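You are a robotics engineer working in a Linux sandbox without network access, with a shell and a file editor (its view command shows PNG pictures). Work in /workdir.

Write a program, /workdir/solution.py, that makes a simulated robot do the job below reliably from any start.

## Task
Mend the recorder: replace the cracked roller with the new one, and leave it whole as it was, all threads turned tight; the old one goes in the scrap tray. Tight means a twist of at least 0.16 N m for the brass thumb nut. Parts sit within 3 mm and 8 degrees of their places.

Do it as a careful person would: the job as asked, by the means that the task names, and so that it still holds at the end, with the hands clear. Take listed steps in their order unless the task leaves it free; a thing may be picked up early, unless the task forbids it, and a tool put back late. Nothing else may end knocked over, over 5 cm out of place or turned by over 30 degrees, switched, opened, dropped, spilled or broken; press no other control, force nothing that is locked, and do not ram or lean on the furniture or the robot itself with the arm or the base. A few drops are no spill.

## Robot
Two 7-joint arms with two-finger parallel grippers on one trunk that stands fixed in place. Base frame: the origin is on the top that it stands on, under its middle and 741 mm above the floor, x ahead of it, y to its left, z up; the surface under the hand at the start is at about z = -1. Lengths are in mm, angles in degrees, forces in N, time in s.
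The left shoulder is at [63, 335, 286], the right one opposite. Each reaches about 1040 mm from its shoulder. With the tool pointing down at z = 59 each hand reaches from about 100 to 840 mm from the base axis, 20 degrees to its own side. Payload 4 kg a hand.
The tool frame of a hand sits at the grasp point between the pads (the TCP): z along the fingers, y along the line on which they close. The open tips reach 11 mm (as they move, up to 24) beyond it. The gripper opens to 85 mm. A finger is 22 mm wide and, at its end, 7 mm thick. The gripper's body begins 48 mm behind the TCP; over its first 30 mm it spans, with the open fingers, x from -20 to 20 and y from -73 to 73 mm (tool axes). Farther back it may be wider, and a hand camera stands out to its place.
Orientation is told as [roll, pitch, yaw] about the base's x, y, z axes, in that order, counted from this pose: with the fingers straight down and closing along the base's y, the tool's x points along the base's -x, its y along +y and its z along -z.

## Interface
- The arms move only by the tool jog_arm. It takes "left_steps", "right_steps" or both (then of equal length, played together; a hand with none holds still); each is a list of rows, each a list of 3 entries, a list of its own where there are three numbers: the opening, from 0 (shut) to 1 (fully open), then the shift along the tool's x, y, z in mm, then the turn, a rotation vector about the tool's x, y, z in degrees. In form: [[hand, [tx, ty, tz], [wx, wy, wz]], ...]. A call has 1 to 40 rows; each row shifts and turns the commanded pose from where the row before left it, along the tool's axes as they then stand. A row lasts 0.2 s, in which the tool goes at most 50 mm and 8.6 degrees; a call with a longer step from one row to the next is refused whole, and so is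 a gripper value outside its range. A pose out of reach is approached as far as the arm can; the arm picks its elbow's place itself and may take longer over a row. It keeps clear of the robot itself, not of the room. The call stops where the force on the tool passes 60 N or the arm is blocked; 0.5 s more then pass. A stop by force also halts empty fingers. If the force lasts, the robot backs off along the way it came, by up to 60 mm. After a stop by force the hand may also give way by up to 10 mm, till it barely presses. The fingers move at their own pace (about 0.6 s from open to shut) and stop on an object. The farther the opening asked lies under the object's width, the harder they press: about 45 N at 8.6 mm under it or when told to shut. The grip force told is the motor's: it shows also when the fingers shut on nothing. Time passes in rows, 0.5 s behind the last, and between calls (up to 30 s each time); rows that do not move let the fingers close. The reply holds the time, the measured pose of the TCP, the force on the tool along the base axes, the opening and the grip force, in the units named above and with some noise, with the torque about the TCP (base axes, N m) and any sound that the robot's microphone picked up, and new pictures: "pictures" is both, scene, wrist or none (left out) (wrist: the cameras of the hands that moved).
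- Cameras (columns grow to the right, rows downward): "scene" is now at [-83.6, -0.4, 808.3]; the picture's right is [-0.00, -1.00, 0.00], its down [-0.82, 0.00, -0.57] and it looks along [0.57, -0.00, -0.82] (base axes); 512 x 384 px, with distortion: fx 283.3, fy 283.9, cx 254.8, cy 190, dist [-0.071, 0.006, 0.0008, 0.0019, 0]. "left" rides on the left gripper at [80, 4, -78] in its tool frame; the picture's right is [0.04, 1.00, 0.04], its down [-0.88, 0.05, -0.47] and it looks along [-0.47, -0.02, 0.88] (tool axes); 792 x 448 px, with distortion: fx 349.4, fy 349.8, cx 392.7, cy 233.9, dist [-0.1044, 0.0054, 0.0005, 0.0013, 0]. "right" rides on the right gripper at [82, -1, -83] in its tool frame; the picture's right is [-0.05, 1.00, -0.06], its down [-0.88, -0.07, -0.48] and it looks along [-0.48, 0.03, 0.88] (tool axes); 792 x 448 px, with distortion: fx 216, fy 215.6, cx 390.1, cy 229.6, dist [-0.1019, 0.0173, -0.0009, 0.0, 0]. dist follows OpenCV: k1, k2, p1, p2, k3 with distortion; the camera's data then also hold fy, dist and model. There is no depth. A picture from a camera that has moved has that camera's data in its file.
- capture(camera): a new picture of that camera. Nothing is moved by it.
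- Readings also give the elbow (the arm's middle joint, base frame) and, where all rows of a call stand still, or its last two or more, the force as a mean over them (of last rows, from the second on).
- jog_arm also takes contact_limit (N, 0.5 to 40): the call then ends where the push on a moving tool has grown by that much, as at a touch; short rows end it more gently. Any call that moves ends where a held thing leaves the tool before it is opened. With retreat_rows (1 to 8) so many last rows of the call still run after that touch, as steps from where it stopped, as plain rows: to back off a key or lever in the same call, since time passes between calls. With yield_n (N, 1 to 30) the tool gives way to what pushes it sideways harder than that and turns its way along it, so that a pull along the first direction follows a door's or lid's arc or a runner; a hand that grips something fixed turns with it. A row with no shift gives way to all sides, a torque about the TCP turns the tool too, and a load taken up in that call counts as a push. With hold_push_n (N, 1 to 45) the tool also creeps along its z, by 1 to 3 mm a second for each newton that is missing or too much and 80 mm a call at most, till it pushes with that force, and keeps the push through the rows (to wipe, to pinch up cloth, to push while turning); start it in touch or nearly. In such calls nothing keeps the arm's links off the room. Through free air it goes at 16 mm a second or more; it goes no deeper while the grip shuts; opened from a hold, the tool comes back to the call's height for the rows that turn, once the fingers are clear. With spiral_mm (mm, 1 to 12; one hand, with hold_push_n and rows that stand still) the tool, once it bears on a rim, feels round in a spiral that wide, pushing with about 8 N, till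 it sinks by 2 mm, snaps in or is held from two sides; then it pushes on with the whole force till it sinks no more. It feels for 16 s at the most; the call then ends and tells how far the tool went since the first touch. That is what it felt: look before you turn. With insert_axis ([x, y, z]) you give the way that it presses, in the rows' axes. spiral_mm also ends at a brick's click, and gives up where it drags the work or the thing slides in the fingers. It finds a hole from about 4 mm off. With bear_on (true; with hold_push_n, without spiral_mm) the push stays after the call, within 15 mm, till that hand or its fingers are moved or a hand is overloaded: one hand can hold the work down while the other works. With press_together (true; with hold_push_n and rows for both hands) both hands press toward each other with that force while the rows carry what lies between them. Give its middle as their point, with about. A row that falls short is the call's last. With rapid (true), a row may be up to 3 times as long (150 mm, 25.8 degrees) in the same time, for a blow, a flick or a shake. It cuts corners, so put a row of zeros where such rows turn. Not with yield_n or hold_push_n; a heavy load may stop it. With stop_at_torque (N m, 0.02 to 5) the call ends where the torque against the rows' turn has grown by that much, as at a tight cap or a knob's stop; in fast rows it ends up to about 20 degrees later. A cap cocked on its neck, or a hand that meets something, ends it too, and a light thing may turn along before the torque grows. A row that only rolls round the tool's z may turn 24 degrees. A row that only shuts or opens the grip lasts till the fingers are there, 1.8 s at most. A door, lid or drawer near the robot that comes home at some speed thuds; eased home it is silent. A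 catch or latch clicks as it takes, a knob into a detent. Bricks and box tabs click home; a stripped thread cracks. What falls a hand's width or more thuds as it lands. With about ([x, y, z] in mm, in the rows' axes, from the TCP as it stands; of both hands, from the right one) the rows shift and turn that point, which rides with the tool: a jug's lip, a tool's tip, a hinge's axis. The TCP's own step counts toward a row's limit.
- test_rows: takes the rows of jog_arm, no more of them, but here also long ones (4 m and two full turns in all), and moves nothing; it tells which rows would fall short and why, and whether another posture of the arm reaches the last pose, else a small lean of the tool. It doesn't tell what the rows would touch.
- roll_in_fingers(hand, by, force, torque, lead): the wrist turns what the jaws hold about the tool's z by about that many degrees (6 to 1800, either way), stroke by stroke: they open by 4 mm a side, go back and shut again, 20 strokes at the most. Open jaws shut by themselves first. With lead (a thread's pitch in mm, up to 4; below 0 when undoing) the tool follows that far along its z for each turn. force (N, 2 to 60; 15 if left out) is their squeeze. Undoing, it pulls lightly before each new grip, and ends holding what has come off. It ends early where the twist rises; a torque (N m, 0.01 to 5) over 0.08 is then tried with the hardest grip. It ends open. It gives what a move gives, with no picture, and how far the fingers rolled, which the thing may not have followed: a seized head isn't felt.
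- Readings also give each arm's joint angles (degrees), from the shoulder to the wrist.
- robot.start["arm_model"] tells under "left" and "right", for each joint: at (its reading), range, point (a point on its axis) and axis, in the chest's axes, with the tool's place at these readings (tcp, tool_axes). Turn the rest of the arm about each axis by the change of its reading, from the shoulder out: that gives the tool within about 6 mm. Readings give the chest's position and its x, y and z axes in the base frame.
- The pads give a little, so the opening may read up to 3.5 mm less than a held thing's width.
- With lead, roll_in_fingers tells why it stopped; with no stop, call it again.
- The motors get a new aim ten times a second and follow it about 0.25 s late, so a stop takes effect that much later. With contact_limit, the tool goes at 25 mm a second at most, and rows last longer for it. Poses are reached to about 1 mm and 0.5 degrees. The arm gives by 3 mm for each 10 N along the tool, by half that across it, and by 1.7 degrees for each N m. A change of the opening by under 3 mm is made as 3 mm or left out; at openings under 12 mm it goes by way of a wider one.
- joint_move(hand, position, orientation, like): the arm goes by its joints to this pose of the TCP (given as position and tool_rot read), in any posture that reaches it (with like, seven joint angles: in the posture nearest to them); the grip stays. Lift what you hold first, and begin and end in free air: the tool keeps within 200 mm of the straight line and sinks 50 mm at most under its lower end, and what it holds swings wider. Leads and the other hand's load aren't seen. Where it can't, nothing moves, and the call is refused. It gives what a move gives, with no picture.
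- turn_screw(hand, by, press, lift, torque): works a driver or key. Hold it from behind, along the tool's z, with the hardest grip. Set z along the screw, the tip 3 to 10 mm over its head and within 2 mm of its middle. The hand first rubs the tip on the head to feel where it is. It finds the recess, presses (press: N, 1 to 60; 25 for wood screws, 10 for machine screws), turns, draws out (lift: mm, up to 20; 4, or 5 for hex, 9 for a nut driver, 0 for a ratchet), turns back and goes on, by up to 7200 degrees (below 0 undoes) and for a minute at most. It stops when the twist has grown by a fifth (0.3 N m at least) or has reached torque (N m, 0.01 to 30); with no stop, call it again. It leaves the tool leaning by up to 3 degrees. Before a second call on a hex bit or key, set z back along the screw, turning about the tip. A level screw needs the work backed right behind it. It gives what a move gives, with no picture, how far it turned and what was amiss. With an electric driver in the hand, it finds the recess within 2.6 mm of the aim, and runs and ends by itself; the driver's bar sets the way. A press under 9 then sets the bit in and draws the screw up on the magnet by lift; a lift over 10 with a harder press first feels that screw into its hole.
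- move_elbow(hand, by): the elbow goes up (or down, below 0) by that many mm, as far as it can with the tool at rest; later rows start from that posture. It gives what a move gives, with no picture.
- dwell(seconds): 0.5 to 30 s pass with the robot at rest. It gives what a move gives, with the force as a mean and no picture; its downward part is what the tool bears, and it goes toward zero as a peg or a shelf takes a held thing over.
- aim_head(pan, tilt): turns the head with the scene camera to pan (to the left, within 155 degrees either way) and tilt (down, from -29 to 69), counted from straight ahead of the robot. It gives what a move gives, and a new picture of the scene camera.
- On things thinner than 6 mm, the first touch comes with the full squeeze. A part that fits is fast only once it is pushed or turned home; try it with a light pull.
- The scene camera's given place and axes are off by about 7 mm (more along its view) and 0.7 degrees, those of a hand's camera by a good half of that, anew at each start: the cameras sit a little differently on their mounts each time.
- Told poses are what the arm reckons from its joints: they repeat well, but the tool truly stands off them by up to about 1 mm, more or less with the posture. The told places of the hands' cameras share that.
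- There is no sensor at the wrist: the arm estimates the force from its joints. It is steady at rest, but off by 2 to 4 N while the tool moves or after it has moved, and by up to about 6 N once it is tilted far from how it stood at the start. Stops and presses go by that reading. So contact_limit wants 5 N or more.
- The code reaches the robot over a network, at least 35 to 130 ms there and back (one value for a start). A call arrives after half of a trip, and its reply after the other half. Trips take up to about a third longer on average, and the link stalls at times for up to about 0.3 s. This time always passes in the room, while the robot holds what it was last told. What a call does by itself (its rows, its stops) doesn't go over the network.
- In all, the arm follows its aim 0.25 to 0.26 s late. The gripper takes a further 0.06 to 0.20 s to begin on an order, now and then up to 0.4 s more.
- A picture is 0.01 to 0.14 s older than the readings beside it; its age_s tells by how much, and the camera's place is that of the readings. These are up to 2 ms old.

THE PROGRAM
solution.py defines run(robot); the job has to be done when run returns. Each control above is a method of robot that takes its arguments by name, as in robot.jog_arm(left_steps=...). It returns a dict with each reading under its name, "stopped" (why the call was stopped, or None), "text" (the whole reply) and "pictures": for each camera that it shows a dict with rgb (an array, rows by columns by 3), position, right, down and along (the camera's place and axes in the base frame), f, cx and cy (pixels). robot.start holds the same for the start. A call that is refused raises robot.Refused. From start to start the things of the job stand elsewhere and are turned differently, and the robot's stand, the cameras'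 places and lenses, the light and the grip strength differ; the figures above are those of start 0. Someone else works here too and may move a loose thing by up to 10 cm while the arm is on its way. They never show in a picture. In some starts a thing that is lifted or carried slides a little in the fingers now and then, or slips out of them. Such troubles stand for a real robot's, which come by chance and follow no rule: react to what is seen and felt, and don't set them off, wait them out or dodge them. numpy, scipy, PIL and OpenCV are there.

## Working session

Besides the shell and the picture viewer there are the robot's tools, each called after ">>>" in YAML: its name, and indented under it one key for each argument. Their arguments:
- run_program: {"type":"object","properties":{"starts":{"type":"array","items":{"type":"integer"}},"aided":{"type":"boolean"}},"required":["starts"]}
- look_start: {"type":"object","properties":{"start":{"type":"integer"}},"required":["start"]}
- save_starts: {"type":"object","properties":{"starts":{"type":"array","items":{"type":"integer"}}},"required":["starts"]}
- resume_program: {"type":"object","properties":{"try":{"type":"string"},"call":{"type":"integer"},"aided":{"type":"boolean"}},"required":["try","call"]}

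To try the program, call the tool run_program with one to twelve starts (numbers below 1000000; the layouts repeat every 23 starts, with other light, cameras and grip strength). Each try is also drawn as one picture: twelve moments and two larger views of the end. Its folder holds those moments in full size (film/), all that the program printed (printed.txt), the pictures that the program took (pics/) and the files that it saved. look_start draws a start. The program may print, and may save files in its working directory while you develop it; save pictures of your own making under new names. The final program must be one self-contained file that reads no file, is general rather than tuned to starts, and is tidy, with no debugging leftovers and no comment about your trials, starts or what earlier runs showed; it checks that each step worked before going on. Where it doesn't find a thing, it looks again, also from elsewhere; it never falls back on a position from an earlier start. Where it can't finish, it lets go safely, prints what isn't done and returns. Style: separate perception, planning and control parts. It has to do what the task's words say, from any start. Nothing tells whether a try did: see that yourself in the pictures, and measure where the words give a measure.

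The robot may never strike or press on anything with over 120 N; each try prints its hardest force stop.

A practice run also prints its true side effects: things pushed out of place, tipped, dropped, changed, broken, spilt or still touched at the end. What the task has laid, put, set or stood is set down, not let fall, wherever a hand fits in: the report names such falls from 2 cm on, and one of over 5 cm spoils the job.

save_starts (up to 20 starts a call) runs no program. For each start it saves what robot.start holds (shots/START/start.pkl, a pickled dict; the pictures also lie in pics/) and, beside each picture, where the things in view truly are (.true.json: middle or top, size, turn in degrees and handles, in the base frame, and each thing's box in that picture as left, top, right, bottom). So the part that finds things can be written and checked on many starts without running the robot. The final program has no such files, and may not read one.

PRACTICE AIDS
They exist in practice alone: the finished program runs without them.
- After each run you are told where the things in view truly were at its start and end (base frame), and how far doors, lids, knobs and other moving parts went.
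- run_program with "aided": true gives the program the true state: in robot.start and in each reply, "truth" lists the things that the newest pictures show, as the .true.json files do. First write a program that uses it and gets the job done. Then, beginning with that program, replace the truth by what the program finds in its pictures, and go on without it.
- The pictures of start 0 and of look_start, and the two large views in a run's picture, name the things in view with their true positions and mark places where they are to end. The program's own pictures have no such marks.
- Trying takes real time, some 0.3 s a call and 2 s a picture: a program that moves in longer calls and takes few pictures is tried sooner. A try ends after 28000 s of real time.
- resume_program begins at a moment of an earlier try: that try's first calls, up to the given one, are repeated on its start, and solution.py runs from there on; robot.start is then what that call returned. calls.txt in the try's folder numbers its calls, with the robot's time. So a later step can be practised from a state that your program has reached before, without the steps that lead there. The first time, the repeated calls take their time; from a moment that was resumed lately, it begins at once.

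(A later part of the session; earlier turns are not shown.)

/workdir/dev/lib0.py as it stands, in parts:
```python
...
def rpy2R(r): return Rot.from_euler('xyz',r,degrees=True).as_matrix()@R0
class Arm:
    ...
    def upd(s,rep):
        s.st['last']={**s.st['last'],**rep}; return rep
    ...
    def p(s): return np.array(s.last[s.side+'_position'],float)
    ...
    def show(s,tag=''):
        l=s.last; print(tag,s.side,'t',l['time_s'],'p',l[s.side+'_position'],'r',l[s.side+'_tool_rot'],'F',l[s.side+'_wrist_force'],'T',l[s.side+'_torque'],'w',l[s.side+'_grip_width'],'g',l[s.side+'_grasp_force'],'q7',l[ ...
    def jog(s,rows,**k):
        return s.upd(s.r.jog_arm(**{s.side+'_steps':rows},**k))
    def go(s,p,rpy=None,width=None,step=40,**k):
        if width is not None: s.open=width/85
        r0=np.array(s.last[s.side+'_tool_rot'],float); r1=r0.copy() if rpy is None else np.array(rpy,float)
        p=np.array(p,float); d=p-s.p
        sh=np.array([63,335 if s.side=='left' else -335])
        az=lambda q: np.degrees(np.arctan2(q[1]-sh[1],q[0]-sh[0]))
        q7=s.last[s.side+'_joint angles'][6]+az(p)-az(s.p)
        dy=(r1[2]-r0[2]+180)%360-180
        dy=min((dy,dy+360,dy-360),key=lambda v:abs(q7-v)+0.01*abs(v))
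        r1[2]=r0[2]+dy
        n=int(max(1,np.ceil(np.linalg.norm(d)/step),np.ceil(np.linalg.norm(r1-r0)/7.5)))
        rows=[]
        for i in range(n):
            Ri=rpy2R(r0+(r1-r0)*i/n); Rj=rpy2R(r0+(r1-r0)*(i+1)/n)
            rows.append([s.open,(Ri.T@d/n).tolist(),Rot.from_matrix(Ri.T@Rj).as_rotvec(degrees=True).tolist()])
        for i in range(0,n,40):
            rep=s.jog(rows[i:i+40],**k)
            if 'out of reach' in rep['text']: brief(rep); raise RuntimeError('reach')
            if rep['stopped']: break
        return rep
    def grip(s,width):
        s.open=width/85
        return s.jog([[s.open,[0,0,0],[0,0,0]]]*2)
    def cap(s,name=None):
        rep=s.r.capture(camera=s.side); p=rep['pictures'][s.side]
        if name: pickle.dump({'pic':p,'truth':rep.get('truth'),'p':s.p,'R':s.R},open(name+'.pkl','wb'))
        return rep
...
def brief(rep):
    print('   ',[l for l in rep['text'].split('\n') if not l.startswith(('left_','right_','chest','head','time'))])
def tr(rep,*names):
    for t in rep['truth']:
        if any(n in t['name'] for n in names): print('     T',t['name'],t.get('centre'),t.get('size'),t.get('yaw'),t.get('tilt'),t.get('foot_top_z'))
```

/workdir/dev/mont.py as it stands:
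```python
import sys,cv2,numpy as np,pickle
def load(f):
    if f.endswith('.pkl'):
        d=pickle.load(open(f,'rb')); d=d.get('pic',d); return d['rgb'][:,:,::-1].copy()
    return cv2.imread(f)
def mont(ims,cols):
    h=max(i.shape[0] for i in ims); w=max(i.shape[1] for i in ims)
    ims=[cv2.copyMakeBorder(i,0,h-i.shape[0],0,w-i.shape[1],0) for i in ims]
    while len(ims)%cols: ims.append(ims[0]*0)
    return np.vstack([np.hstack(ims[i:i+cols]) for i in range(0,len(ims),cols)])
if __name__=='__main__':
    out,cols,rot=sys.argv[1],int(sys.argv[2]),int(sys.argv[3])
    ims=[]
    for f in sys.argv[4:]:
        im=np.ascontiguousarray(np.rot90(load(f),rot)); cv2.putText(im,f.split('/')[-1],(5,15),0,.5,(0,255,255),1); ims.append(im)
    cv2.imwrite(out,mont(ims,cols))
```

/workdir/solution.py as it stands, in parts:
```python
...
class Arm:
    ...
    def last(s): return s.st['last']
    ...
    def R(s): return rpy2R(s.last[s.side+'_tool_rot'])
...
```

```bash
cd /workdir; R=runs/010_start0; python3 dev/mont.py tmp/a.png 2 0 $R/c1.pkl $R/c2.pkl $R/s0.pkl $R/s1.pkl $R/s2.pkl $R/s3.pkl; python3 -c "
import pickle
for t in pickle.load(open('$R/s3.pkl','rb'))['truth'][:7]: print(t)"; tail -8 $R/calls.txt
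```

```text
{'name': 'new roller', 'centre': [497.0, -197.0, 16.0], 'size': [22.0, 22.0, 11.0], 'yaw': -45.0, 'tilt': 0, 'foot_top_z': [10.0, 21.0]}
{'name': 'roller spacer', 'centre': [579.0, 0.0, 100.0], 'size': [15.0, 14.0, 7.0], 'yaw': 97.0, 'tilt': 0, 'foot_top_z': [96.0, 104.0]}
{'name': 'head cover', 'centre': [591.0, 240.0, 30.0], 'size': [131.0, 45.0, 39.0], 'yaw': 97.0, 'tilt': 0, 'foot_top_z': [10.0, 49.0]}
{'name': 'roller cap', 'centre': [579.0, 0.0, 109.0], 'size': [19.0, 19.0, 10.0], 'yaw': 97.0, 'tilt': 0, 'foot_top_z': [104.0, 114.0]}
{'name': 'brass thumb nut', 'centre': [441.0, 200.0, 16.0], 'size': [22.0, 21.0, 12.0], 'yaw': -30.0, 'tilt': 0, 'foot_top_z': [10.0, 22.0]}
{'name': 'brass thumb nut', 'centre': [480.0, 198.0, 16.0], 'size': [22.0, 21.0, 12.0], 'yaw': 0.0, 'tilt': 0, 'foot_top_z': [10.0, 22.0]}
{'name': 'cracked roller', 'centre': [579.0, 0.0, 91.0], 'size': [22.0, 22.0, 11.0], 'yaw': 97.0, 'tilt': 0, 'foot_top_z': [85.0, 96.0]}
148 436.9 s jog_arm
149 437.0 s capture
150 438.0 s jog_arm
151 438.1 s capture
152 438.9 s jog_arm
153 444.3 s jog_arm
154 446.1 s jog_arm
155 446.1 s capture
```

View /workdir/tmp/a.png

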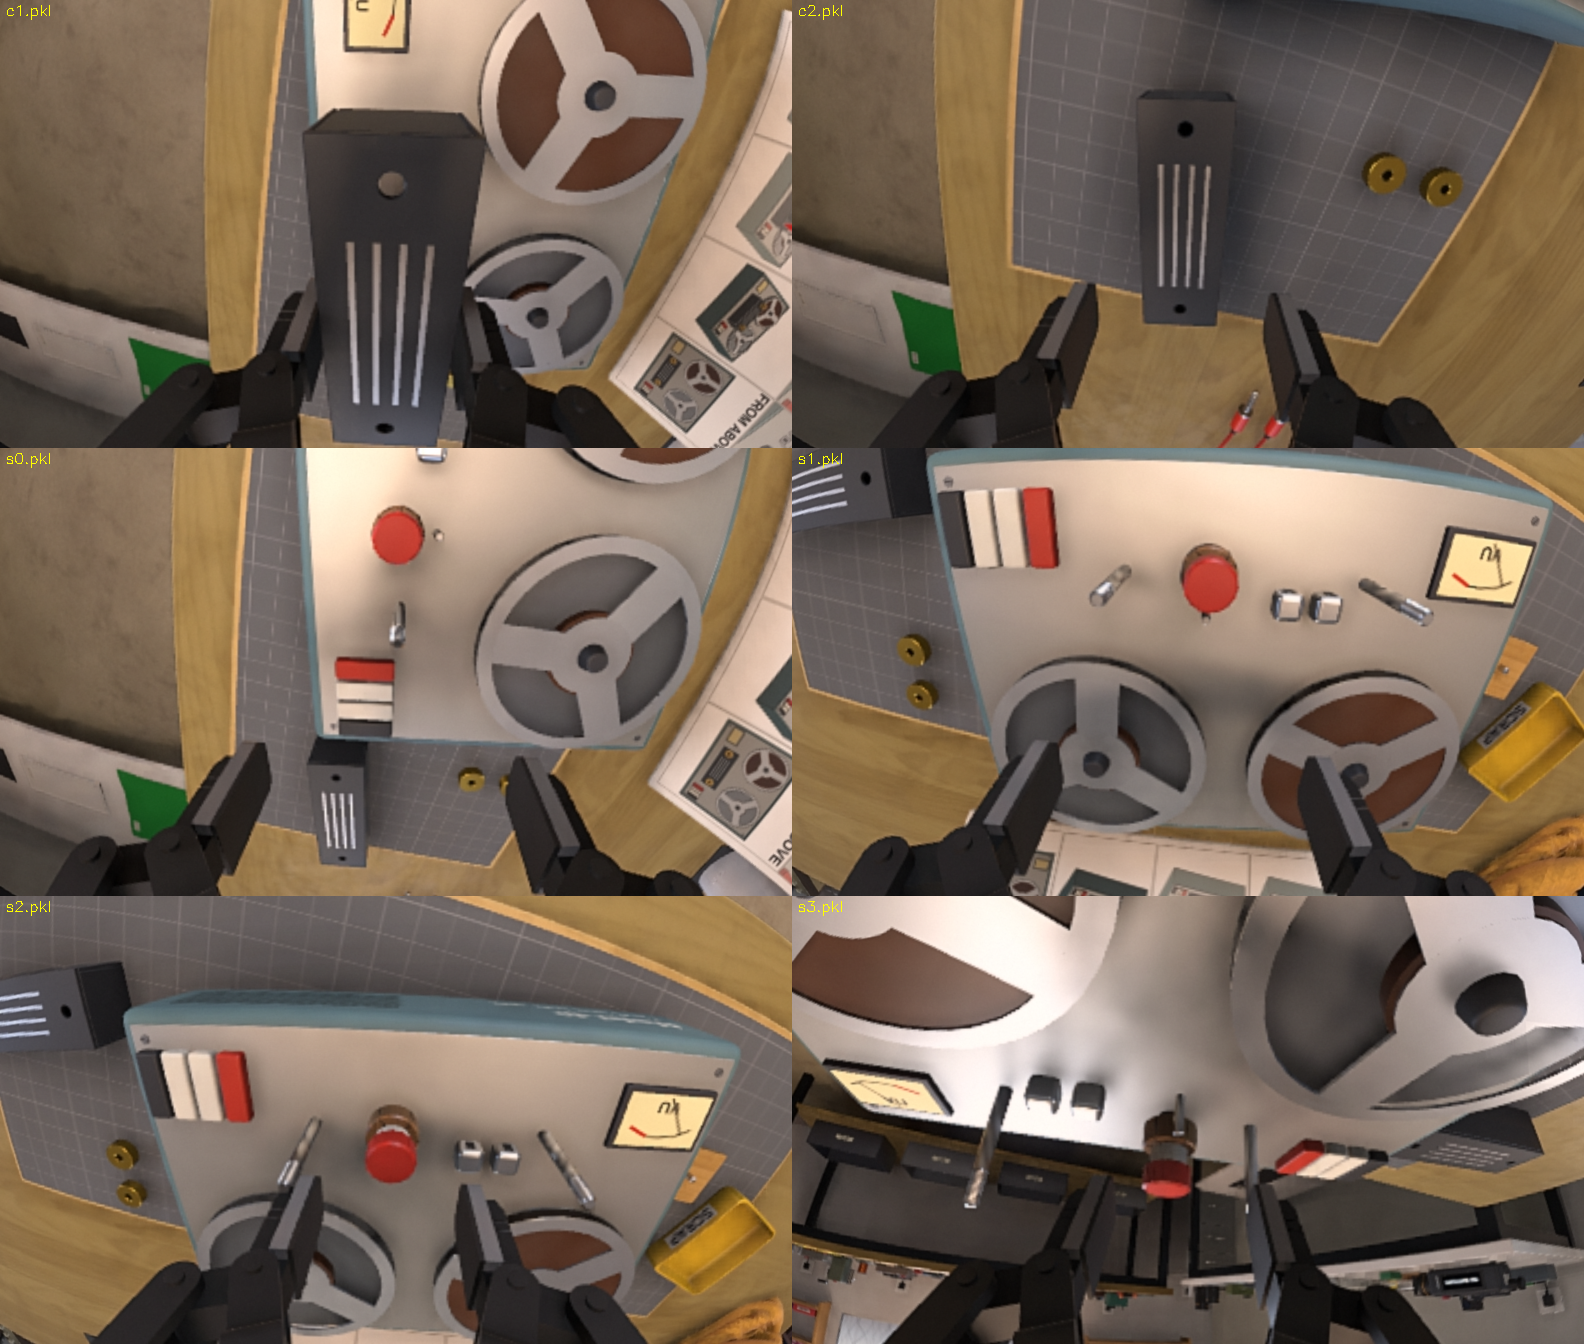

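```bash
cd /workdir; cat dev/lib0.py > solution.py; cat >> solution.py <<'E'
def run(robot):
    st={'last':robot.start}
    L=Arm(robot,'left',st); Rr=Arm(robot,'right',st)
    Y=[0,0,217]; S=[578.7,0]
    def still(tag): 
        rep=L.jog([[L.open,[0,0,0],[0,0,0]]]*2); L.show(tag)
    def park(xy,name,key):
        L.go([*S,175]); L.go([*xy,175],[0,0,180]); L.go([*xy,42]); L.go([*xy,30],step=0.8,contact_limit=6); L.show('down'); L.grip(34); L.go([*xy,70]); tr(L.cap(name),key); L.go([*xy,175])
    L.go([*S,170],Y,width=30); L.go([*S,129.5],Y,step=10); L.go([*S,129.5],Y); L.show(); L.cap('k0')
    L.grip(0); L.show('cap')
    for i in range(8):
        rep=L.jog([[L.open,[0,0,-1],[0,0,0]]]*2); L.show('pull'); 
        if 'sound' in rep['text'] or 'heard' in rep['text']: brief(rep)
    L.go([*S,160],step=5); tr(L.cap('k1'),'cap','spacer','tape')
    park([480,240],'k2','cap')
    L.go([*S,175],Y,width=26); L.cap('sp0'); L.go([*S,122],Y,step=5,contact_limit=7); L.go([*S,122],Y); L.show(); L.cap('sp1')
    L.grip(11); L.show('spacer'); L.go([*S,150],step=3,contact_limit=7); L.show(); tr(L.cap('sp2'),'spacer','cracked')
    park([440,240],'sp3','spacer')
    L.go([*S,175],Y,width=31); L.cap('r0'); L.go([*S,111.5],Y,step=4,contact_limit=7); L.show(); L.cap('r1')
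    L.grip(18); L.show('roller'); L.go([*S,150],step=3,contact_limit=7); L.show(); tr(L.cap('r2'),'cracked')
    park([480,280],'r3','cracked')
    L.go([410,240,90],[0,0,180],width=85); L.cap('all'); L.go([410,240,175])
    L.go([*S,175],Y,width=85); L.go([S[0]-30,S[1]-20,150],Y); L.cap('b0'); L.go([*S,150],Y,width=30); L.go([*S,135],Y); L.cap('b1')
    L.go([*S,150],Y,width=0); L.grip(0); L.go([*S,125],step=0.8,contact_limit=6); L.show('spindle top')
    L.go([*S,175],Y); L.go([S[0]+70,S[1],150],[0,0,187],width=85); L.cap('b2')
E
```

```text
(no output)
```

>>> resume_program:
  try: "runs/010_start0"
  call: 150
  aided: true

```text
start 0: the program ran to its end; ended at 527 s after 69 calls; force stops 6, the hardest at 86 N; side effects: reel deck was pushed out of place; picture: runs/011_start0/film.png
truly, at the start (base frame, mm): new roller middle [497.0, -197.0, 16.0], turned -45.0 degrees; head cover middle [579.0, -16.0, 100.0], turned 97.0 degrees; brass thumb nut middle [586.0, -68.0, 126.0], turned 97.0 degrees; brass thumb nut middle [573.0, 36.0, 126.0], turned 97.0 degrees; reel scrap top [483.0, -296.0, 14.0], turned 156.0 degrees; recorder leaflet middle [209.0, -10.0, 124.0], turned 92.0 degrees; reel tape recorder middle [522.0, -23.0, 70.0], turned 97.0 degrees; scrap tray middle [483.0, -296.0, 21.0], turned 156.0 degrees; tour t-shirt middle [275.0, -465.0, 34.0], its own corners (two of the hem, then the upper outer ends) [[255.0, -403.0, 0.0], [298.0, -457.0, 0.0], [255.0, -569.0, 0.0], [234.0, -485.0, 0.0]], the middle of its top edge [251.0, -478.0, 75.0], 17% lying open; recorder project board middle [535.0, 1.0, 11.0], turned 85.0 degrees
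truly, at the end (base frame, mm): new roller middle [497.0, -197.0, 16.0], turned -45.0 degrees; roller spacer middle [497.0, 237.0, 124.0], turned 139.0 degrees; head cover middle [608.0, 219.0, 33.0], turned 90.0 degrees; roller cap middle [496.0, 238.0, 133.0], turned 63.0 degrees; cracked roller middle [499.0, 237.0, 115.0], turned 139.0 degrees; reel scrap top [483.0, -296.0, 14.0], turned 156.0 degrees; recorder project board middle [535.0, 1.0, 11.0], turned 85.0 degrees; reel tape recorder middle [473.0, 183.0, 89.0], turned 135.0 degrees; scrap tray middle [483.0, -296.0, 21.0], turned 156.0 degrees; tour t-shirt middle [275.0, -465.0, 34.0], its own corners (two of the hem, then the upper outer ends) [[255.0, -403.0, 0.0], [298.0, -457.0, 0.0], [255.0, -569.0, 0.0], [234.0, -485.0, 0.0]], the middle of its top edge [251.0, -478.0, 75.0], 17% lying open; recorder leaflet middle [209.0, -10.0, 124.0], turned 92.0 degrees
9.6 
pull left t 450.2 p [577.3, 0.3, 131.3] r [-0.3, -0.5, -142.9] F [-1.2, -2.5, -22.1] T [-0.24, -0.14, 0.0] w 18.5 g 45.3 q7 -39.7 
pull left t 451.2 p [577.2, 1.1, 131.5] r [-0.5, -0.5, -142.8] F [-2.3, -1.9, -22.2] T [-0.32, -0.02, 0.0] w 18.5 g 44.6 q7 -39.9 
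     T roller spacer [578.0, 6.0, 100.0] [15.0, 14.0, 7.0] 98.0 0 [96.0, 104.0]
     T roller cap [578.0, 6.0, 109.0] [19.0, 19.0, 10.0] 98.0 1 [104.0, 114.0]
     T reel tape recorder [521.0, -19.0, 70.0] [281.0, 216.0, 119.0] 98.0 0 [10.0, 129.0]
down left t 460.2 p [488.8, 241.8, 160.2] r [-0.3, 1.7, 180.0] F [-2.0, -2.3, -18.7] T [-0.01, 0.02, -0.02] w 18.8 g 44.6 q7 23.1 stopped in row 6 (left hand): the force on the tool changed by as much
     T roller cap [493.0, 248.0, 133.0] [19.0, 19.0, 10.0] 64.0 10 [126.0, 140.0]
 left t 470.4 p [578.3, -0.3, 122.5] r [0.1, 0.2, -143.1] F [-0.5, 0.4, 1.7] T [0.01, 0.12, 0.08] w 25.5 g 0.0 q7 -40.5 
spacer left t 471.8 p [578.4, -0.3, 122.5] r [0.1, 0.2, -143.1] F [-0.5, 0.3, 1.7] T [0.04, 0.11, 0.07] w 10.9 g 0.1 q7 -40.5 
 left t 474.4 p [579.6, 1.1, 148.7] r [0.1, 0.2, -143.1] F [-0.1, 0.1, 1.3] T [-0.02, -0.04, -0.09] w 10.9 g 0.2 q7 -41.7 
     T roller spacer [494.0, 248.0, 125.0] [15.0, 14.0, 7.0] 139.0 10 [119.0, 130.0]
     T cracked roller [496.0, 248.0, 115.0] [22.0, 22.0, 11.0] 138.0 10 [107.0, 124.0]
down left t 480.1 p [438.7, 239.9, 132.2] r [0.0, -0.5, -179.9] F [-1.6, 0.5, 2.2] T [-0.03, -0.15, 0.11] w 10.4 g 0.0 q7 24.6 stopped in row 5 (left hand): the force on the tool changed by as much
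     T roller spacer [494.0, 248.0, 124.0] [15.0, 14.0, 7.0] 139.0 10 [119.0, 130.0]
 left t 490.0 p [579.3, 0.4, 111.9] r [-0.1, -0.1, -143.1] F [-0.3, -0.1, 1.5] T [0.04, 0.16, 0.05] w 31.6 g 0.0 q7 -41.1 
roller left t 491.6 p [579.3, 0.4, 112.3] r [0.1, 0.3, -142.6] F [0.2, 0.0, 0.7] T [0.03, 0.12, -0.01] w 18.5 g 0.1 q7 -41.1 
 left t 494.8 p [578.9, -0.2, 150.9] r [0.2, 0.3, -142.6] F [-0.1, 0.7, 0.6] T [-0.17, 0.12, -0.09] w 18.5 g 0.2 q7 -42.8 
     T cracked roller [496.0, 248.0, 115.0] [22.0, 22.0, 11.0] 138.0 10 [107.0, 124.0]
down left t 501.9 p [484.3, 281.4, 128.9] r [1.0, 0.8, 179.4] F [0.4, -0.5, 2.7] T [0.14, -0.03, 0.05] w 18.5 g 0.0 q7 31.6 stopped in row 4 (left hand): the force on the tool changed by as much
     T cracked roller [500.0, 237.0, 115.0] [22.0, 22.0, 11.0] 139.0 10 [107.0, 124.0]
spindle top left t 523.7 p [578.9, -0.1, 124.0] r [-0.1, -0.1, -142.9] F [-0.2, 0.9, 1.3] T [-0.07, 0.1, 0.15] w 0.0 g 36.1 q7 -41.9
```

```bash
cd /workdir; head -12 runs/011_start0/printed.txt; sed -n 148,168p runs/011_start0/calls.txt
```

```text
 left t 441.8 p [578.2, 0.3, 129.8] r [0.1, -0.4, -142.8] F [-0.2, -0.2, 0.3] T [-0.03, 0.01, 0.0] w 30.5 g 0.0 q7 -39.9 
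cap left t 443.2 p [578.2, 0.1, 129.9] r [0.2, -0.4, -142.8] F [-0.3, -0.3, 0.2] T [-0.04, -0.02, 0.02] w 18.5 g 45.2 q7 -39.9 
pull left t 444.2 p [578.2, 0.1, 129.9] r [0.2, -0.4, -142.8] F [0.6, -0.6, -4.2] T [-0.08, -0.04, 0.02] w 18.5 g 44.8 q7 -40.0 
pull left t 445.2 p [578.2, 0.1, 130.0] r [0.1, -0.4, -142.8] F [1.2, -0.8, -9.8] T [-0.08, -0.03, 0.01] w 18.5 g 44.6 q7 -40.0 
pull left t 446.2 p [578.2, 0.1, 130.0] r [0.1, -0.4, -142.8] F [1.5, -1.1, -15.0] T [-0.07, -0.03, 0.0] w 18.5 g 45.0 q7 -39.5 
pull left t 447.2 p [578.2, 0.1, 130.1] r [0.0, -0.4, -142.8] F [2.3, -1.9, -17.3] T [-0.09, -0.05, -0.02] w 18.5 g 45.1 q7 -39.6 
pull left t 448.2 p [577.7, 0.5, 130.2] r [0.0, -0.5, -142.8] F [1.4, -1.3, -20.4] T [-0.06, -0.16, 0.07] w 18.5 g 45.2 q7 -39.6 
pull left t 449.2 p [577.6, 0.4, 130.6] r [-0.2, -0.6, -142.9] F [-0.9, -2.2, -21.8] T [-0.12, -0.11, -0.08] w 18.5 g 45.1 q7 -39.6 
pull left t 450.2 p [577.3, 0.3, 131.3] r [-0.3, -0.5, -142.9] F [-1.2, -2.5, -22.1] T [-0.24, -0.14, 0.0] w 18.5 g 45.3 q7 -39.7 
pull left t 451.2 p [577.2, 1.1, 131.5] r [-0.5, -0.5, -142.8] F [-2.3, -1.9, -22.2] T [-0.32, -0.02, 0.0] w 18.5 g 44.6 q7 -39.9 
     T roller spacer [578.0, 6.0, 100.0] [15.0, 14.0, 7.0] 98.0 0 [96.0, 104.0]
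     T roller cap [578.0, 6.0, 109.0] [19.0, 19.0, 10.0] 98.0 1 [104.0, 114.0]
148 436.9 s jog_arm
149 437.0 s capture
150 438.0 s jog_arm
151 439.4 s jog_arm
152 441.0 s jog_arm
153 441.8 s jog_arm
154 441.9 s capture
155 443.2 s jog_arm
156 444.2 s jog_arm
157 445.2 s jog_arm
158 446.2 s jog_arm
159 447.2 s jog_arm
160 448.2 s jog_arm
161 449.2 s jog_arm
162 450.2 s jog_arm
163 451.2 s jog_arm
164 453.5 s jog_arm
165 453.6 s capture
166 455.1 s jog_arm
167 457.1 s jog_arm
168 458.4 s jog_arm
```

```bash
cd /workdir; cat dev/lib0.py > solution.py; cat >> solution.py <<'E'
def run(robot):
    st={'last':robot.start}
    L=Arm(robot,'left',st); Rr=Arm(robot,'right',st)
    Y=[0,0,217]; S=[578.7,0]
    def park(xy,name,key):
        L.go([*S,175]); L.go([*xy,175],[0,0,180]); L.go([*xy,42]); L.go([*xy,30],step=0.8,contact_limit=6); L.show('down'); L.grip(34); L.go([*xy,70]); tr(L.cap(name),key); L.go([*xy,175])
    Rr.go([520,-220,250],[0,0,97],width=0); Rr.show()
    Rr.go([572,-138,170],[0,-15,97]); Rr.show(); Rr.cap('h0')
    Rr.go([572,-143,112],[0,-15,97]); Rr.show()
    rep=Rr.jog([[0,[0,0,0],[0,0,0]]]*8,hold_push_n=30,bear_on=True); Rr.show('hold'); brief(rep); Rr.cap('h1')
    L.grip(0); L.show('cap')
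    for i in range(12):
        rep=L.jog([[L.open,[0,0,-1],[0,0,0]]]*2); L.show('pull'); print(rep['right_wrist_force'])
        if L.p[2]>135: brief(rep); break
    else: return
    L.go([*S,160],step=5); tr(L.cap('k1'),'cap','spacer','tape'); Rr.cap('h2')
    Rr.go([572,-150,170]); Rr.go([480,-330,250],[0,0,97])
    park([480,240],'k2','cap')
    L.go([*S,175],Y,width=26); L.cap('sp0'); L.go([*S,122],Y,step=5,contact_limit=7); L.go([*S,122],Y); L.show(); L.cap('sp1')
    L.grip(11); L.show('spacer'); L.go([*S,150],step=3,contact_limit=7); L.show(); tr(L.cap('sp2'),'spacer','cracked')
    if L.p[2]<145: return
    park([440,240],'sp3','spacer')
    L.go([*S,175],Y,width=31); L.cap('r0'); L.go([*S,111.5],Y,step=4,contact_limit=7); L.show(); L.cap('r1')
    L.grip(18); L.show('roller'); L.go([*S,150],step=3,contact_limit=7); L.show(); tr(L.cap('r2'),'cracked')
    if L.p[2]<145: return
    park([480,280],'r3','cracked')
    L.go([410,240,90],[0,0,180],width=85); L.cap('all'); L.go([410,240,175])
    L.go([*S,175],Y,width=85); L.go([S[0]-30,S[1]-20,150],Y); L.cap('b0'); L.go([*S,150],Y,width=30); L.go([*S,135],Y); L.cap('b1')
    L.go([*S,150],Y,width=0); L.grip(0); L.go([*S,125],step=0.8,contact_limit=6); L.show('spindle top')
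    L.go([*S,175],Y); L.go([S[0]+70,S[1],150],[0,0,187],width=85); L.cap('b2')
E
```

```text
(no output)
```

>>> resume_program:
  try: "runs/011_start0"
  call: 153
  aided: true

```text
start 0: the program crashed; ended at 445 s after 1 calls; force stops 0; side effects: none; picture: runs/012_start0/film.png
truly, at the start (base frame, mm): new roller middle [497.0, -197.0, 16.0], turned -45.0 degrees; head cover middle [579.0, -16.0, 100.0], turned 97.0 degrees; brass thumb nut middle [586.0, -68.0, 126.0], turned 97.0 degrees; brass thumb nut middle [573.0, 36.0, 126.0], turned 97.0 degrees; reel scrap top [483.0, -296.0, 14.0], turned 156.0 degrees; recorder leaflet middle [209.0, -10.0, 124.0], turned 92.0 degrees; reel tape recorder middle [522.0, -23.0, 70.0], turned 97.0 degrees; scrap tray middle [483.0, -296.0, 21.0], turned 156.0 degrees; tour t-shirt middle [275.0, -465.0, 34.0], its own corners (two of the hem, then the upper outer ends) [[255.0, -403.0, 0.0], [298.0, -457.0, 0.0], [255.0, -569.0, 0.0], [234.0, -485.0, 0.0]], the middle of its top edge [251.0, -478.0, 75.0], 17% lying open; recorder project board middle [535.0, 1.0, 11.0], turned 85.0 degrees
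truly, at the end (base frame, mm): new roller middle [497.0, -197.0, 16.0], turned -45.0 degrees; head cover middle [591.0, 240.0, 30.0], turned 97.0 degrees; roller cap middle [579.0, 0.0, 109.0], turned 97.0 degrees; brass thumb nut middle [441.0, 200.0, 16.0], turned -30.0 degrees; brass thumb nut middle [480.0, 198.0, 16.0], turned 0.0 degrees; cracked roller middle [579.0, 0.0, 91.0], turned 97.0 degrees; reel scrap top [482.0, -296.0, 14.0], turned 156.0 degrees; reel tape recorder middle [521.0, -24.0, 70.0], turned 97.0 degrees; recorder project board middle [535.0, 1.0, 11.0], turned 85.0 degrees; scrap tray middle [482.0, -296.0, 21.0], turned 156.0 degrees; recorder leaflet middle [209.0, -10.0, 124.0], turned 92.0 degrees; tour t-shirt middle [275.0, -465.0, 34.0], its own corners (two of the hem, then the upper outer ends) [[255.0, -403.0, 0.0], [298.0, -457.0, 0.0], [255.0, -569.0, 0.0], [234.0, -485.0, 0.0]], the middle of its top edge [251.0, -478.0, 75.0], 17% lying open
    ['right hand out of reach, approached as far as the arm can: row 10 (row 10: joint 6, 7 at its end (1 is at the shoulder); short by 11.0 mm and 5.0 degrees)', "right joints allow a turn about the tool's z of: [360.0, 0.0]"]
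Traceback (most recent call last):
  File "solution.py", line 59, in run
    Rr.go([520,-220,250],[0,0,97],width=0); Rr.show()
    ~~~~~^^^^^^^^^^^^^^^^^^^^^^^^^^^^^^^^^
  File "solution.py", line 37, in go
    if 'out of reach' in rep['text']: brief(rep); raise RuntimeError('reach')
                                                  ^^^^^^^^^^^^^^^^^^^^^^^^^^^
RuntimeError: reach
```

```bash
cd /workdir; sed -i "s/q7=s.last\[s.side+'_joint angles'\]\[6\]+az/q7=(1 if s.side=='left' else -1)*s.last[s.side+'_joint angles'][6]+az/" dev/lib0.py solution.py; grep -n 'q7=' solution.py
```

```text
26:        q7=(1 if s.side=='left' else -1)*s.last[s.side+'_joint angles'][6]+az(p)-az(s.p)
```

>>> resume_program:
  try: "runs/011_start0"
  call: 153
  aided: true

```text
start 0: the program ran to its end; ended at 468 s after 19 calls; force stops 0; side effects: reel deck is still touched; reel cap is still touched; picture: runs/013_start0/film.png
truly, at the start (base frame, mm): new roller middle [497.0, -197.0, 16.0], turned -45.0 degrees; head cover middle [579.0, -16.0, 100.0], turned 97.0 degrees; brass thumb nut middle [586.0, -68.0, 126.0], turned 97.0 degrees; brass thumb nut middle [573.0, 36.0, 126.0], turned 97.0 degrees; reel scrap top [483.0, -296.0, 14.0], turned 156.0 degrees; recorder leaflet middle [209.0, -10.0, 124.0], turned 92.0 degrees; reel tape recorder middle [522.0, -23.0, 70.0], turned 97.0 degrees; scrap tray middle [483.0, -296.0, 21.0], turned 156.0 degrees; tour t-shirt middle [275.0, -465.0, 34.0], its own corners (two of the hem, then the upper outer ends) [[255.0, -403.0, 0.0], [298.0, -457.0, 0.0], [255.0, -569.0, 0.0], [234.0, -485.0, 0.0]], the middle of its top edge [251.0, -478.0, 75.0], 17% lying open; recorder project board middle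 [535.0, 1.0, 11.0], turned 85.0 degrees
truly, at the end (base frame, mm): new roller middle [498.0, -196.0, 16.0], turned -45.0 degrees; head cover middle [591.0, 241.0, 30.0], turned 97.0 degrees; roller cap middle [578.0, 3.0, 109.0], turned 99.0 degrees; brass thumb nut middle [441.0, 201.0, 16.0], turned -29.0 degrees; brass thumb nut middle [481.0, 200.0, 16.0], turned 0.0 degrees; cracked roller middle [578.0, 3.0, 91.0], turned 98.0 degrees; reel scrap top [483.0, -295.0, 14.0], turned 156.0 degrees; reel tape recorder middle [521.0, -22.0, 70.0], turned 98.0 degrees; recorder project board middle [535.0, 2.0, 11.0], turned 85.0 degrees; scrap tray middle [483.0, -295.0, 21.0], turned 156.0 degrees; recorder leaflet middle [209.0, -10.0, 124.0], turned 92.0 degrees; tour t-shirt middle [275.0, -465.0, 34.0], its own corners (two of the hem, then the upper outer ends) [[255.0, -403.0, 0.0], [298.0, -457.0, 0.0], [255.0, -569.0, 0.0], [234.0, -485.0, 0.0]], the middle of its top edge [251.0, -478.0, 75.0], 17% lying open
ht t 449.7 p [520.4, -220.3, 250.5] r [0.2, -0.1, 96.7] F [-1.5, -0.6, 1.2] T [0.06, -0.17, 0.16] w 0.0 g 34.1 q7 -113.6 
 right t 451.1 p [572.1, -137.5, 170.0] r [-0.2, -14.7, 97.3] F [-0.5, 0.1, -0.8] T [-0.07, -0.03, 0.07] w 0.0 g 34.8 q7 -113.2 
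 right t 452.2 p [571.8, -143.3, 112.1] r [-0.1, -15.3, 97.3] F [0.2, -0.4, 0.8] T [-0.12, 0.09, 0.11] w 0.0 g 34.6 q7 -112.2 
hold right t 454.4 p [572.1, -142.0, 106.1] r [-0.3, -14.4, 97.2] F [-9.0, -9.2, 28.5] T [-0.46, 0.05, 0.12] w 0.0 g 34.4 q7 -113.2 
    ["right joints allow a turn about the tool's z of: [70.0, -320.0]"]
cap left t 455.9 p [578.3, 0.2, 130.3] r [0.1, -0.3, -142.8] F [0.3, -0.6, 0.2] T [0.04, 0.06, -0.05] w 18.5 g 44.9 q7 -40.0 
pull left t 456.9 p [578.3, 0.2, 130.3] r [0.2, -0.3, -142.8] F [1.1, -1.0, -4.5] T [0.03, 0.0, -0.05] w 18.5 g 45.1 q7 -39.9 
[-9.0, -9.2, 28.7]
pull left t 457.9 p [578.4, 0.3, 130.3] r [0.2, -0.4, -142.8] F [1.8, -1.2, -10.4] T [0.0, 0.0, -0.05] w 18.5 g 44.5 q7 -39.5 
[-9.0, -9.1, 29.1]
pull left t 458.9 p [578.4, 0.4, 130.3] r [0.1, -0.3, -142.8] F [1.7, -1.1, -13.7] T [0.01, 0.03, -0.06] w 18.5 g 45.0 q7 -39.5 
[-8.9, -8.9, 28.7]
pull left t 459.9 p [578.4, 0.5, 130.2] r [0.1, -0.3, -142.8] F [2.5, -1.2, -16.6] T [-0.01, 0.01, -0.06] w 18.5 g 44.3 q7 -39.6 
[-8.6, -9.0, 28.7]
pull left t 460.9 p [578.5, 0.5, 130.2] r [-0.1, -0.3, -142.8] F [2.6, -0.5, -19.2] T [0.0, 0.01, -0.07] w 18.5 g 44.8 q7 -39.7 
[-8.6, -8.7, 28.8]
pull left t 461.9 p [578.5, 0.6, 130.2] r [-0.1, -0.4, -142.7] F [3.8, -1.0, -22.4] T [-0.03, 0.0, -0.06] w 18.5 g 44.6 q7 -39.8 
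[-8.7, -8.7, 28.9]
pull left t 463.0 p [578.6, 1.0, 130.2] r [-0.2, -0.4, -142.7] F [4.6, -1.5, -23.1] T [-0.04, -0.02, -0.07] w 18.5 g 44.8 q7 -39.8 
[-8.2, -8.2, 28.7]
pull left t 464.0 p [578.8, 1.3, 130.3] r [-0.3, -0.3, -142.7] F [5.0, -2.2, -23.4] T [-0.07, -0.05, -0.08] w 18.5 g 44.9 q7 -39.9 
[-7.9, -7.6, 28.3]
pull left t 465.0 p [578.4, 1.8, 130.4] r [-0.4, -0.3, -142.8] F [5.4, -2.7, -23.6] T [-0.09, -0.06, -0.07] w 18.5 g 44.5 q7 -39.9 
[-7.6, -7.0, 28.2]
pull left t 466.0 p [578.2, 2.0, 130.5] r [-0.5, -0.3, -142.7] F [6.1, -2.4, -23.9] T [-0.13, -0.1, -0.05] w 18.5 g 44.9 q7 -40.0 
[-7.8, -6.8, 28.6]
pull left t 467.0 p [577.7, 2.4, 130.5] r [-0.7, -0.2, -142.7] F [6.5, -2.7, -23.8] T [-0.23, -0.15, -0.11] w 18.5 g 44.5 q7 -40.1 
[-7.5, -5.9, 28.3]
pull left t 468.0 p [577.6, 2.5, 130.5] r [-0.9, -0.3, -142.7] F [6.1, -3.4, -24.0] T [-0.26, -0.16, -0.09] w 18.5 g 44.6 q7 -40.1 
[-7.4, -5.6, 28.3]
```

```bash
cd /workdir; python3 - <<'E'
s=open('solution.py').read()
a=s.index("    Rr.go([520,-220,250]");b=s.index("    L.grip(0); L.show('cap')")
s=s[:a]+'''    Rr.go([420,-150,300],[0,-15,7],width=0); Rr.show()
    Rr.go([470,-30,220],[0,-30,7]); Rr.show(); Rr.cap('h0')
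    Rr.go([538,-22,116],[0,-30,7],step=5,contact_limit=8); Rr.show(); print(Rr.last['right_joint angles'],Rr.last['right_elbow'])
    pickle.dump(robot.capture(camera='scene')['pictures']['scene'],open('sc.pkl','wb'))
    ax=(Rr.R.T@[0,0,-1]).tolist()
    rep=Rr.jog([[0,[0,0,0],[0,0,0]]]*12,hold_push_n=40,bear_on=True,insert_axis=ax); Rr.show('hold'); brief(rep); L.cap('h1')
'''+s[b:]
s=s.replace("Rr.go([572,-150,170]); Rr.go([480,-330,250],[0,0,97])","Rr.go([538,-22,130]); Rr.go([470,-30,220]); Rr.go([450,-330,300],[0,0,0])")
open('solution.py','w').write(s)
E
```

```text
(no output)
```

>>> resume_program:
  try: "runs/011_start0"
  call: 153
  aided: true

```text
start 0: the program crashed; ended at 445 s after 2 calls; force stops 0; side effects: none; picture: runs/014_start0/film.png
truly, at the start (base frame, mm): new roller middle [497.0, -197.0, 16.0], turned -45.0 degrees; head cover middle [579.0, -16.0, 100.0], turned 97.0 degrees; brass thumb nut middle [586.0, -68.0, 126.0], turned 97.0 degrees; brass thumb nut middle [573.0, 36.0, 126.0], turned 97.0 degrees; reel scrap top [483.0, -296.0, 14.0], turned 156.0 degrees; recorder leaflet middle [209.0, -10.0, 124.0], turned 92.0 degrees; reel tape recorder middle [522.0, -23.0, 70.0], turned 97.0 degrees; scrap tray middle [483.0, -296.0, 21.0], turned 156.0 degrees; tour t-shirt middle [275.0, -465.0, 34.0], its own corners (two of the hem, then the upper outer ends) [[255.0, -403.0, 0.0], [298.0, -457.0, 0.0], [255.0, -569.0, 0.0], [234.0, -485.0, 0.0]], the middle of its top edge [251.0, -478.0, 75.0], 17% lying open; recorder project board middle [535.0, 1.0, 11.0], turned 85.0 degrees
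truly, at the end (base frame, mm): new roller middle [497.0, -197.0, 16.0], turned -45.0 degrees; head cover middle [591.0, 240.0, 30.0], turned 97.0 degrees; roller cap middle [579.0, 0.0, 109.0], turned 97.0 degrees; brass thumb nut middle [441.0, 200.0, 16.0], turned -30.0 degrees; brass thumb nut middle [480.0, 198.0, 16.0], turned 0.0 degrees; cracked roller middle [579.0, 0.0, 91.0], turned 97.0 degrees; reel scrap top [482.0, -296.0, 14.0], turned 156.0 degrees; reel tape recorder middle [521.0, -24.0, 70.0], turned 97.0 degrees; recorder project board middle [535.0, 1.0, 11.0], turned 85.0 degrees; recorder leaflet middle [209.0, -10.0, 124.0], turned 92.0 degrees; scrap tray middle [482.0, -296.0, 21.0], turned 156.0 degrees
 right t 443.6 p [419.6, -150.7, 300.0] r [-0.2, -14.9, 6.9] F [0.7, -0.3, 0.9] T [-0.05, 0.16, 0.09] w 0.0 g 33.9 q7 123.4 
    ['right hand out of reach, approached as far as the arm can: row 3 (row 3: the arm would meet the other arm; short by 11.0 mm and 1.0 degrees)', "right joints allow a turn about the tool's z of: [70.0, -90.0]"]
Traceback (most recent call last):
  File "solution.py", line 60, in run
    Rr.go([470,-30,220],[0,-30,7]); Rr.show(); Rr.cap('h0')
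    ~~~~~^^^^^^^^^^^^^^^^^^^^^^^^^
  File "solution.py", line 37, in go
    if 'out of reach' in rep['text']: brief(rep); raise RuntimeError('reach')
                                                  ^^^^^^^^^^^^^^^^^^^^^^^^^^^
RuntimeError: reach
```

```bash
cd /workdir; cat dev/lib0.py > solution.py; cat >> solution.py <<'E'
def test(A,p,rpy):
    R=A.R; row=[[A.open,(A.R.T@(np.array(p)-A.p)).tolist(),Rot.from_matrix(R.T@rpy2R(rpy)).as_rotvec(degrees=True).tolist()]]
    rep=A.r.test_rows(**{A.side+'_steps':row}); print('TEST',p,rpy,{k:v for k,v in rep.items() if k not in('truth','pictures')})
def run(robot):
    st={'last':robot.start}
    L=Arm(robot,'left',st); Rr=Arm(robot,'right',st)
    print(L.last['left_joint angles'],L.last['left_elbow'], 'arm_model' in robot.start)
    rep=L.upd(robot.move_elbow(hand='left',by=200)); brief(rep); L.show(); print(L.last['left_joint angles'],L.last['left_elbow'])
    Rr.go([420,-150,300],[0,-15,7],width=0); Rr.show()
    Rr.go([430,-60,200],[0,-30,7]); Rr.show(); print(Rr.last['right_joint angles'],Rr.last['right_elbow'])
    test(Rr,[470,-30,200],[0,-30,7])
    test(Rr,[538,-22,116],[0,-30,7])
    test(Rr,[538,-22,116],[0,-30,37])
    test(Rr,[538,-22,116],[0,-45,37])
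    test(Rr,[538,-22,116],[35,0,-53])
    test(Rr,[538,-22,116],[45,0,-53])
    try: Rr.go([538,-22,116],[0,-30,7],step=5,contact_limit=8)
    except RuntimeError: pass
    Rr.show(); print(Rr.last['right_joint angles'],Rr.last['right_elbow'])
    robot.capture(camera='scene')
E
```

```text
(no output)
```

>>> resume_program:
  try: "runs/011_start0"
  call: 153
  aided: true

```text
start 0: the program ran to its end; ended at 456 s after 11 calls; force stops 0; side effects: none; picture: runs/015_start0/film.png
truly, at the start (base frame, mm): new roller middle [497.0, -197.0, 16.0], turned -45.0 degrees; head cover middle [579.0, -16.0, 100.0], turned 97.0 degrees; brass thumb nut middle [586.0, -68.0, 126.0], turned 97.0 degrees; brass thumb nut middle [573.0, 36.0, 126.0], turned 97.0 degrees; reel scrap top [483.0, -296.0, 14.0], turned 156.0 degrees; recorder leaflet middle [209.0, -10.0, 124.0], turned 92.0 degrees; reel tape recorder middle [522.0, -23.0, 70.0], turned 97.0 degrees; scrap tray middle [483.0, -296.0, 21.0], turned 156.0 degrees; tour t-shirt middle [275.0, -465.0, 34.0], its own corners (two of the hem, then the upper outer ends) [[255.0, -403.0, 0.0], [298.0, -457.0, 0.0], [255.0, -569.0, 0.0], [234.0, -485.0, 0.0]], the middle of its top edge [251.0, -478.0, 75.0], 17% lying open; recorder project board middle [535.0, 1.0, 11.0], turned 85.0 degrees
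truly, at the end (base frame, mm): new roller middle [497.0, -197.0, 16.0], turned -45.0 degrees; roller spacer middle [579.0, 0.0, 100.0], turned 97.0 degrees; head cover middle [591.0, 240.0, 30.0], turned 97.0 degrees; roller cap middle [579.0, 0.0, 109.0], turned 97.0 degrees; brass thumb nut middle [441.0, 200.0, 16.0], turned -30.0 degrees; brass thumb nut middle [480.0, 198.0, 16.0], turned 0.0 degrees; cracked roller middle [579.0, 0.0, 91.0], turned 97.0 degrees; reel scrap top [482.0, -296.0, 14.0], turned 156.0 degrees; reel tape recorder middle [521.0, -24.0, 70.0], turned 97.0 degrees; recorder project board middle [535.0, 1.0, 11.0], turned 85.0 degrees; scrap tray middle [482.0, -296.0, 21.0], turned 156.0 degrees; recorder leaflet middle [209.0, -10.0, 124.0], turned 92.0 degrees
[57.4, 61.5, 65.0, 63.3, -53.7, 83.5, -39.9] [269.1, 21.1, 481.0] True
    ['left hand out of reach, approached as far as the arm can: row 1']
 left t 444.4 p [578.3, 0.1, 130.1] r [0.1, -0.4, -142.8] F [-0.7, 0.2, 0.0] T [-0.02, 0.05, -0.09] w 30.5 g 0.1 q7 -62.0 
[38.7, 50.3, 14.6, 62.1, -12.4, 69.0, -62.0] [317.1, 130.9, 553.8]
 right t 446.0 p [420.1, -150.3, 299.8] r [-0.3, -14.7, 7.2] F [0.4, -1.0, 1.0] T [-0.11, -0.02, 0.08] w 0.0 g 34.3 q7 123.6 
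 right t 447.7 p [430.7, -59.2, 200.9] r [0.2, -30.0, 6.6] F [-0.2, -0.4, 1.0] T [0.01, -0.14, 0.0] w 0.0 g 34.7 q7 77.8 
[175.4, -29.9, 109.8, 121.4, 73.3, 53.6, 77.8] [264.9, -333.0, 653.8]
TEST [470, -30, 200] [0, -30, 7] {'stopped': None, 'text': 'every row is in reach', 'every row is in reach': ''}
TEST [538, -22, 116] [0, -30, 7] {'stopped': None, 'text': 'right hand would fall short: row 1 (row 1: joint 1 at its end (1 is at the shoulder); short by 22.0 mm and 0.0 degrees; another posture of the arm reaches the last pose)', 'right hand would fall short': 'row 1 (row 1: joint 1 at its end (1 is at the shoulder); short by 22.0 mm and 0.0 degrees; another posture of the arm reaches the last pose)'}
TEST [538, -22, 116] [0, -30, 37] {'stopped': None, 'text': 'every row is in reach', 'every row is in reach': ''}
TEST [538, -22, 116] [0, -45, 37] {'stopped': None, 'text': 'every row is in reach', 'every row is in reach': ''}
TEST [538, -22, 116] [35, 0, -53] {'stopped': None, 'text': 'every row is in reach', 'every row is in reach': ''}
TEST [538, -22, 116] [45, 0, -53] {'stopped': None, 'text': 'every row is in reach', 'every row is in reach': ''}
    ['right hand out of reach, approached as far as the arm can: row 27 (row 27: joint 1 at its end (1 is at the shoulder); short by 5.0 mm and 0.0 degrees)', "right joints allow a turn about the tool's z of: [250.0, -90.0]"]
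 right t 455.8 p [526.4, -27.5, 126.5] r [0.3, -30.7, 7.2] F [-2.6, -0.1, 3.3] T [-0.17, -0.05, 0.16] w 0.0 g 34.4 q7 78.1 
[175.5, -67.4, 94.7, 111.4, 101.2, 82.6, 78.1] [446.0, -348.0, 452.9]
```

```bash
cd /workdir; cp runs/014_start0/solution.py solution.py; python3 - <<'E'
s=open('solution.py').read()
a=s.index("    Rr.go([420,-150,300]")
s=s[:a]+'''    L.upd(robot.move_elbow(hand='left',by=200))
    rep=Rr.upd(robot.joint_move(hand='right',position=[450,-300,380],orientation=[0,0,-90],like=[5,20,0,75,0,85,85])); Rr.show(); brief(rep); print(Rr.last['right_joint angles'],Rr.last['right_elbow'])
'''+s[a:]
s=s.replace("Rr.go([420,-150,300],[0,-15,7],width=0)","Rr.go([420,-150,300],[15,0,-60],width=0)").replace("[0,-30,7]","[30,0,-60]").replace("[538,-22,116]","[534,-25,116]").replace("Rr.go([450,-330,300],[0,0,0])","Rr.go([450,-330,300],[0,0,-90])")
open('solution.py','w').write(s)
E
```

```text
(no output)
```

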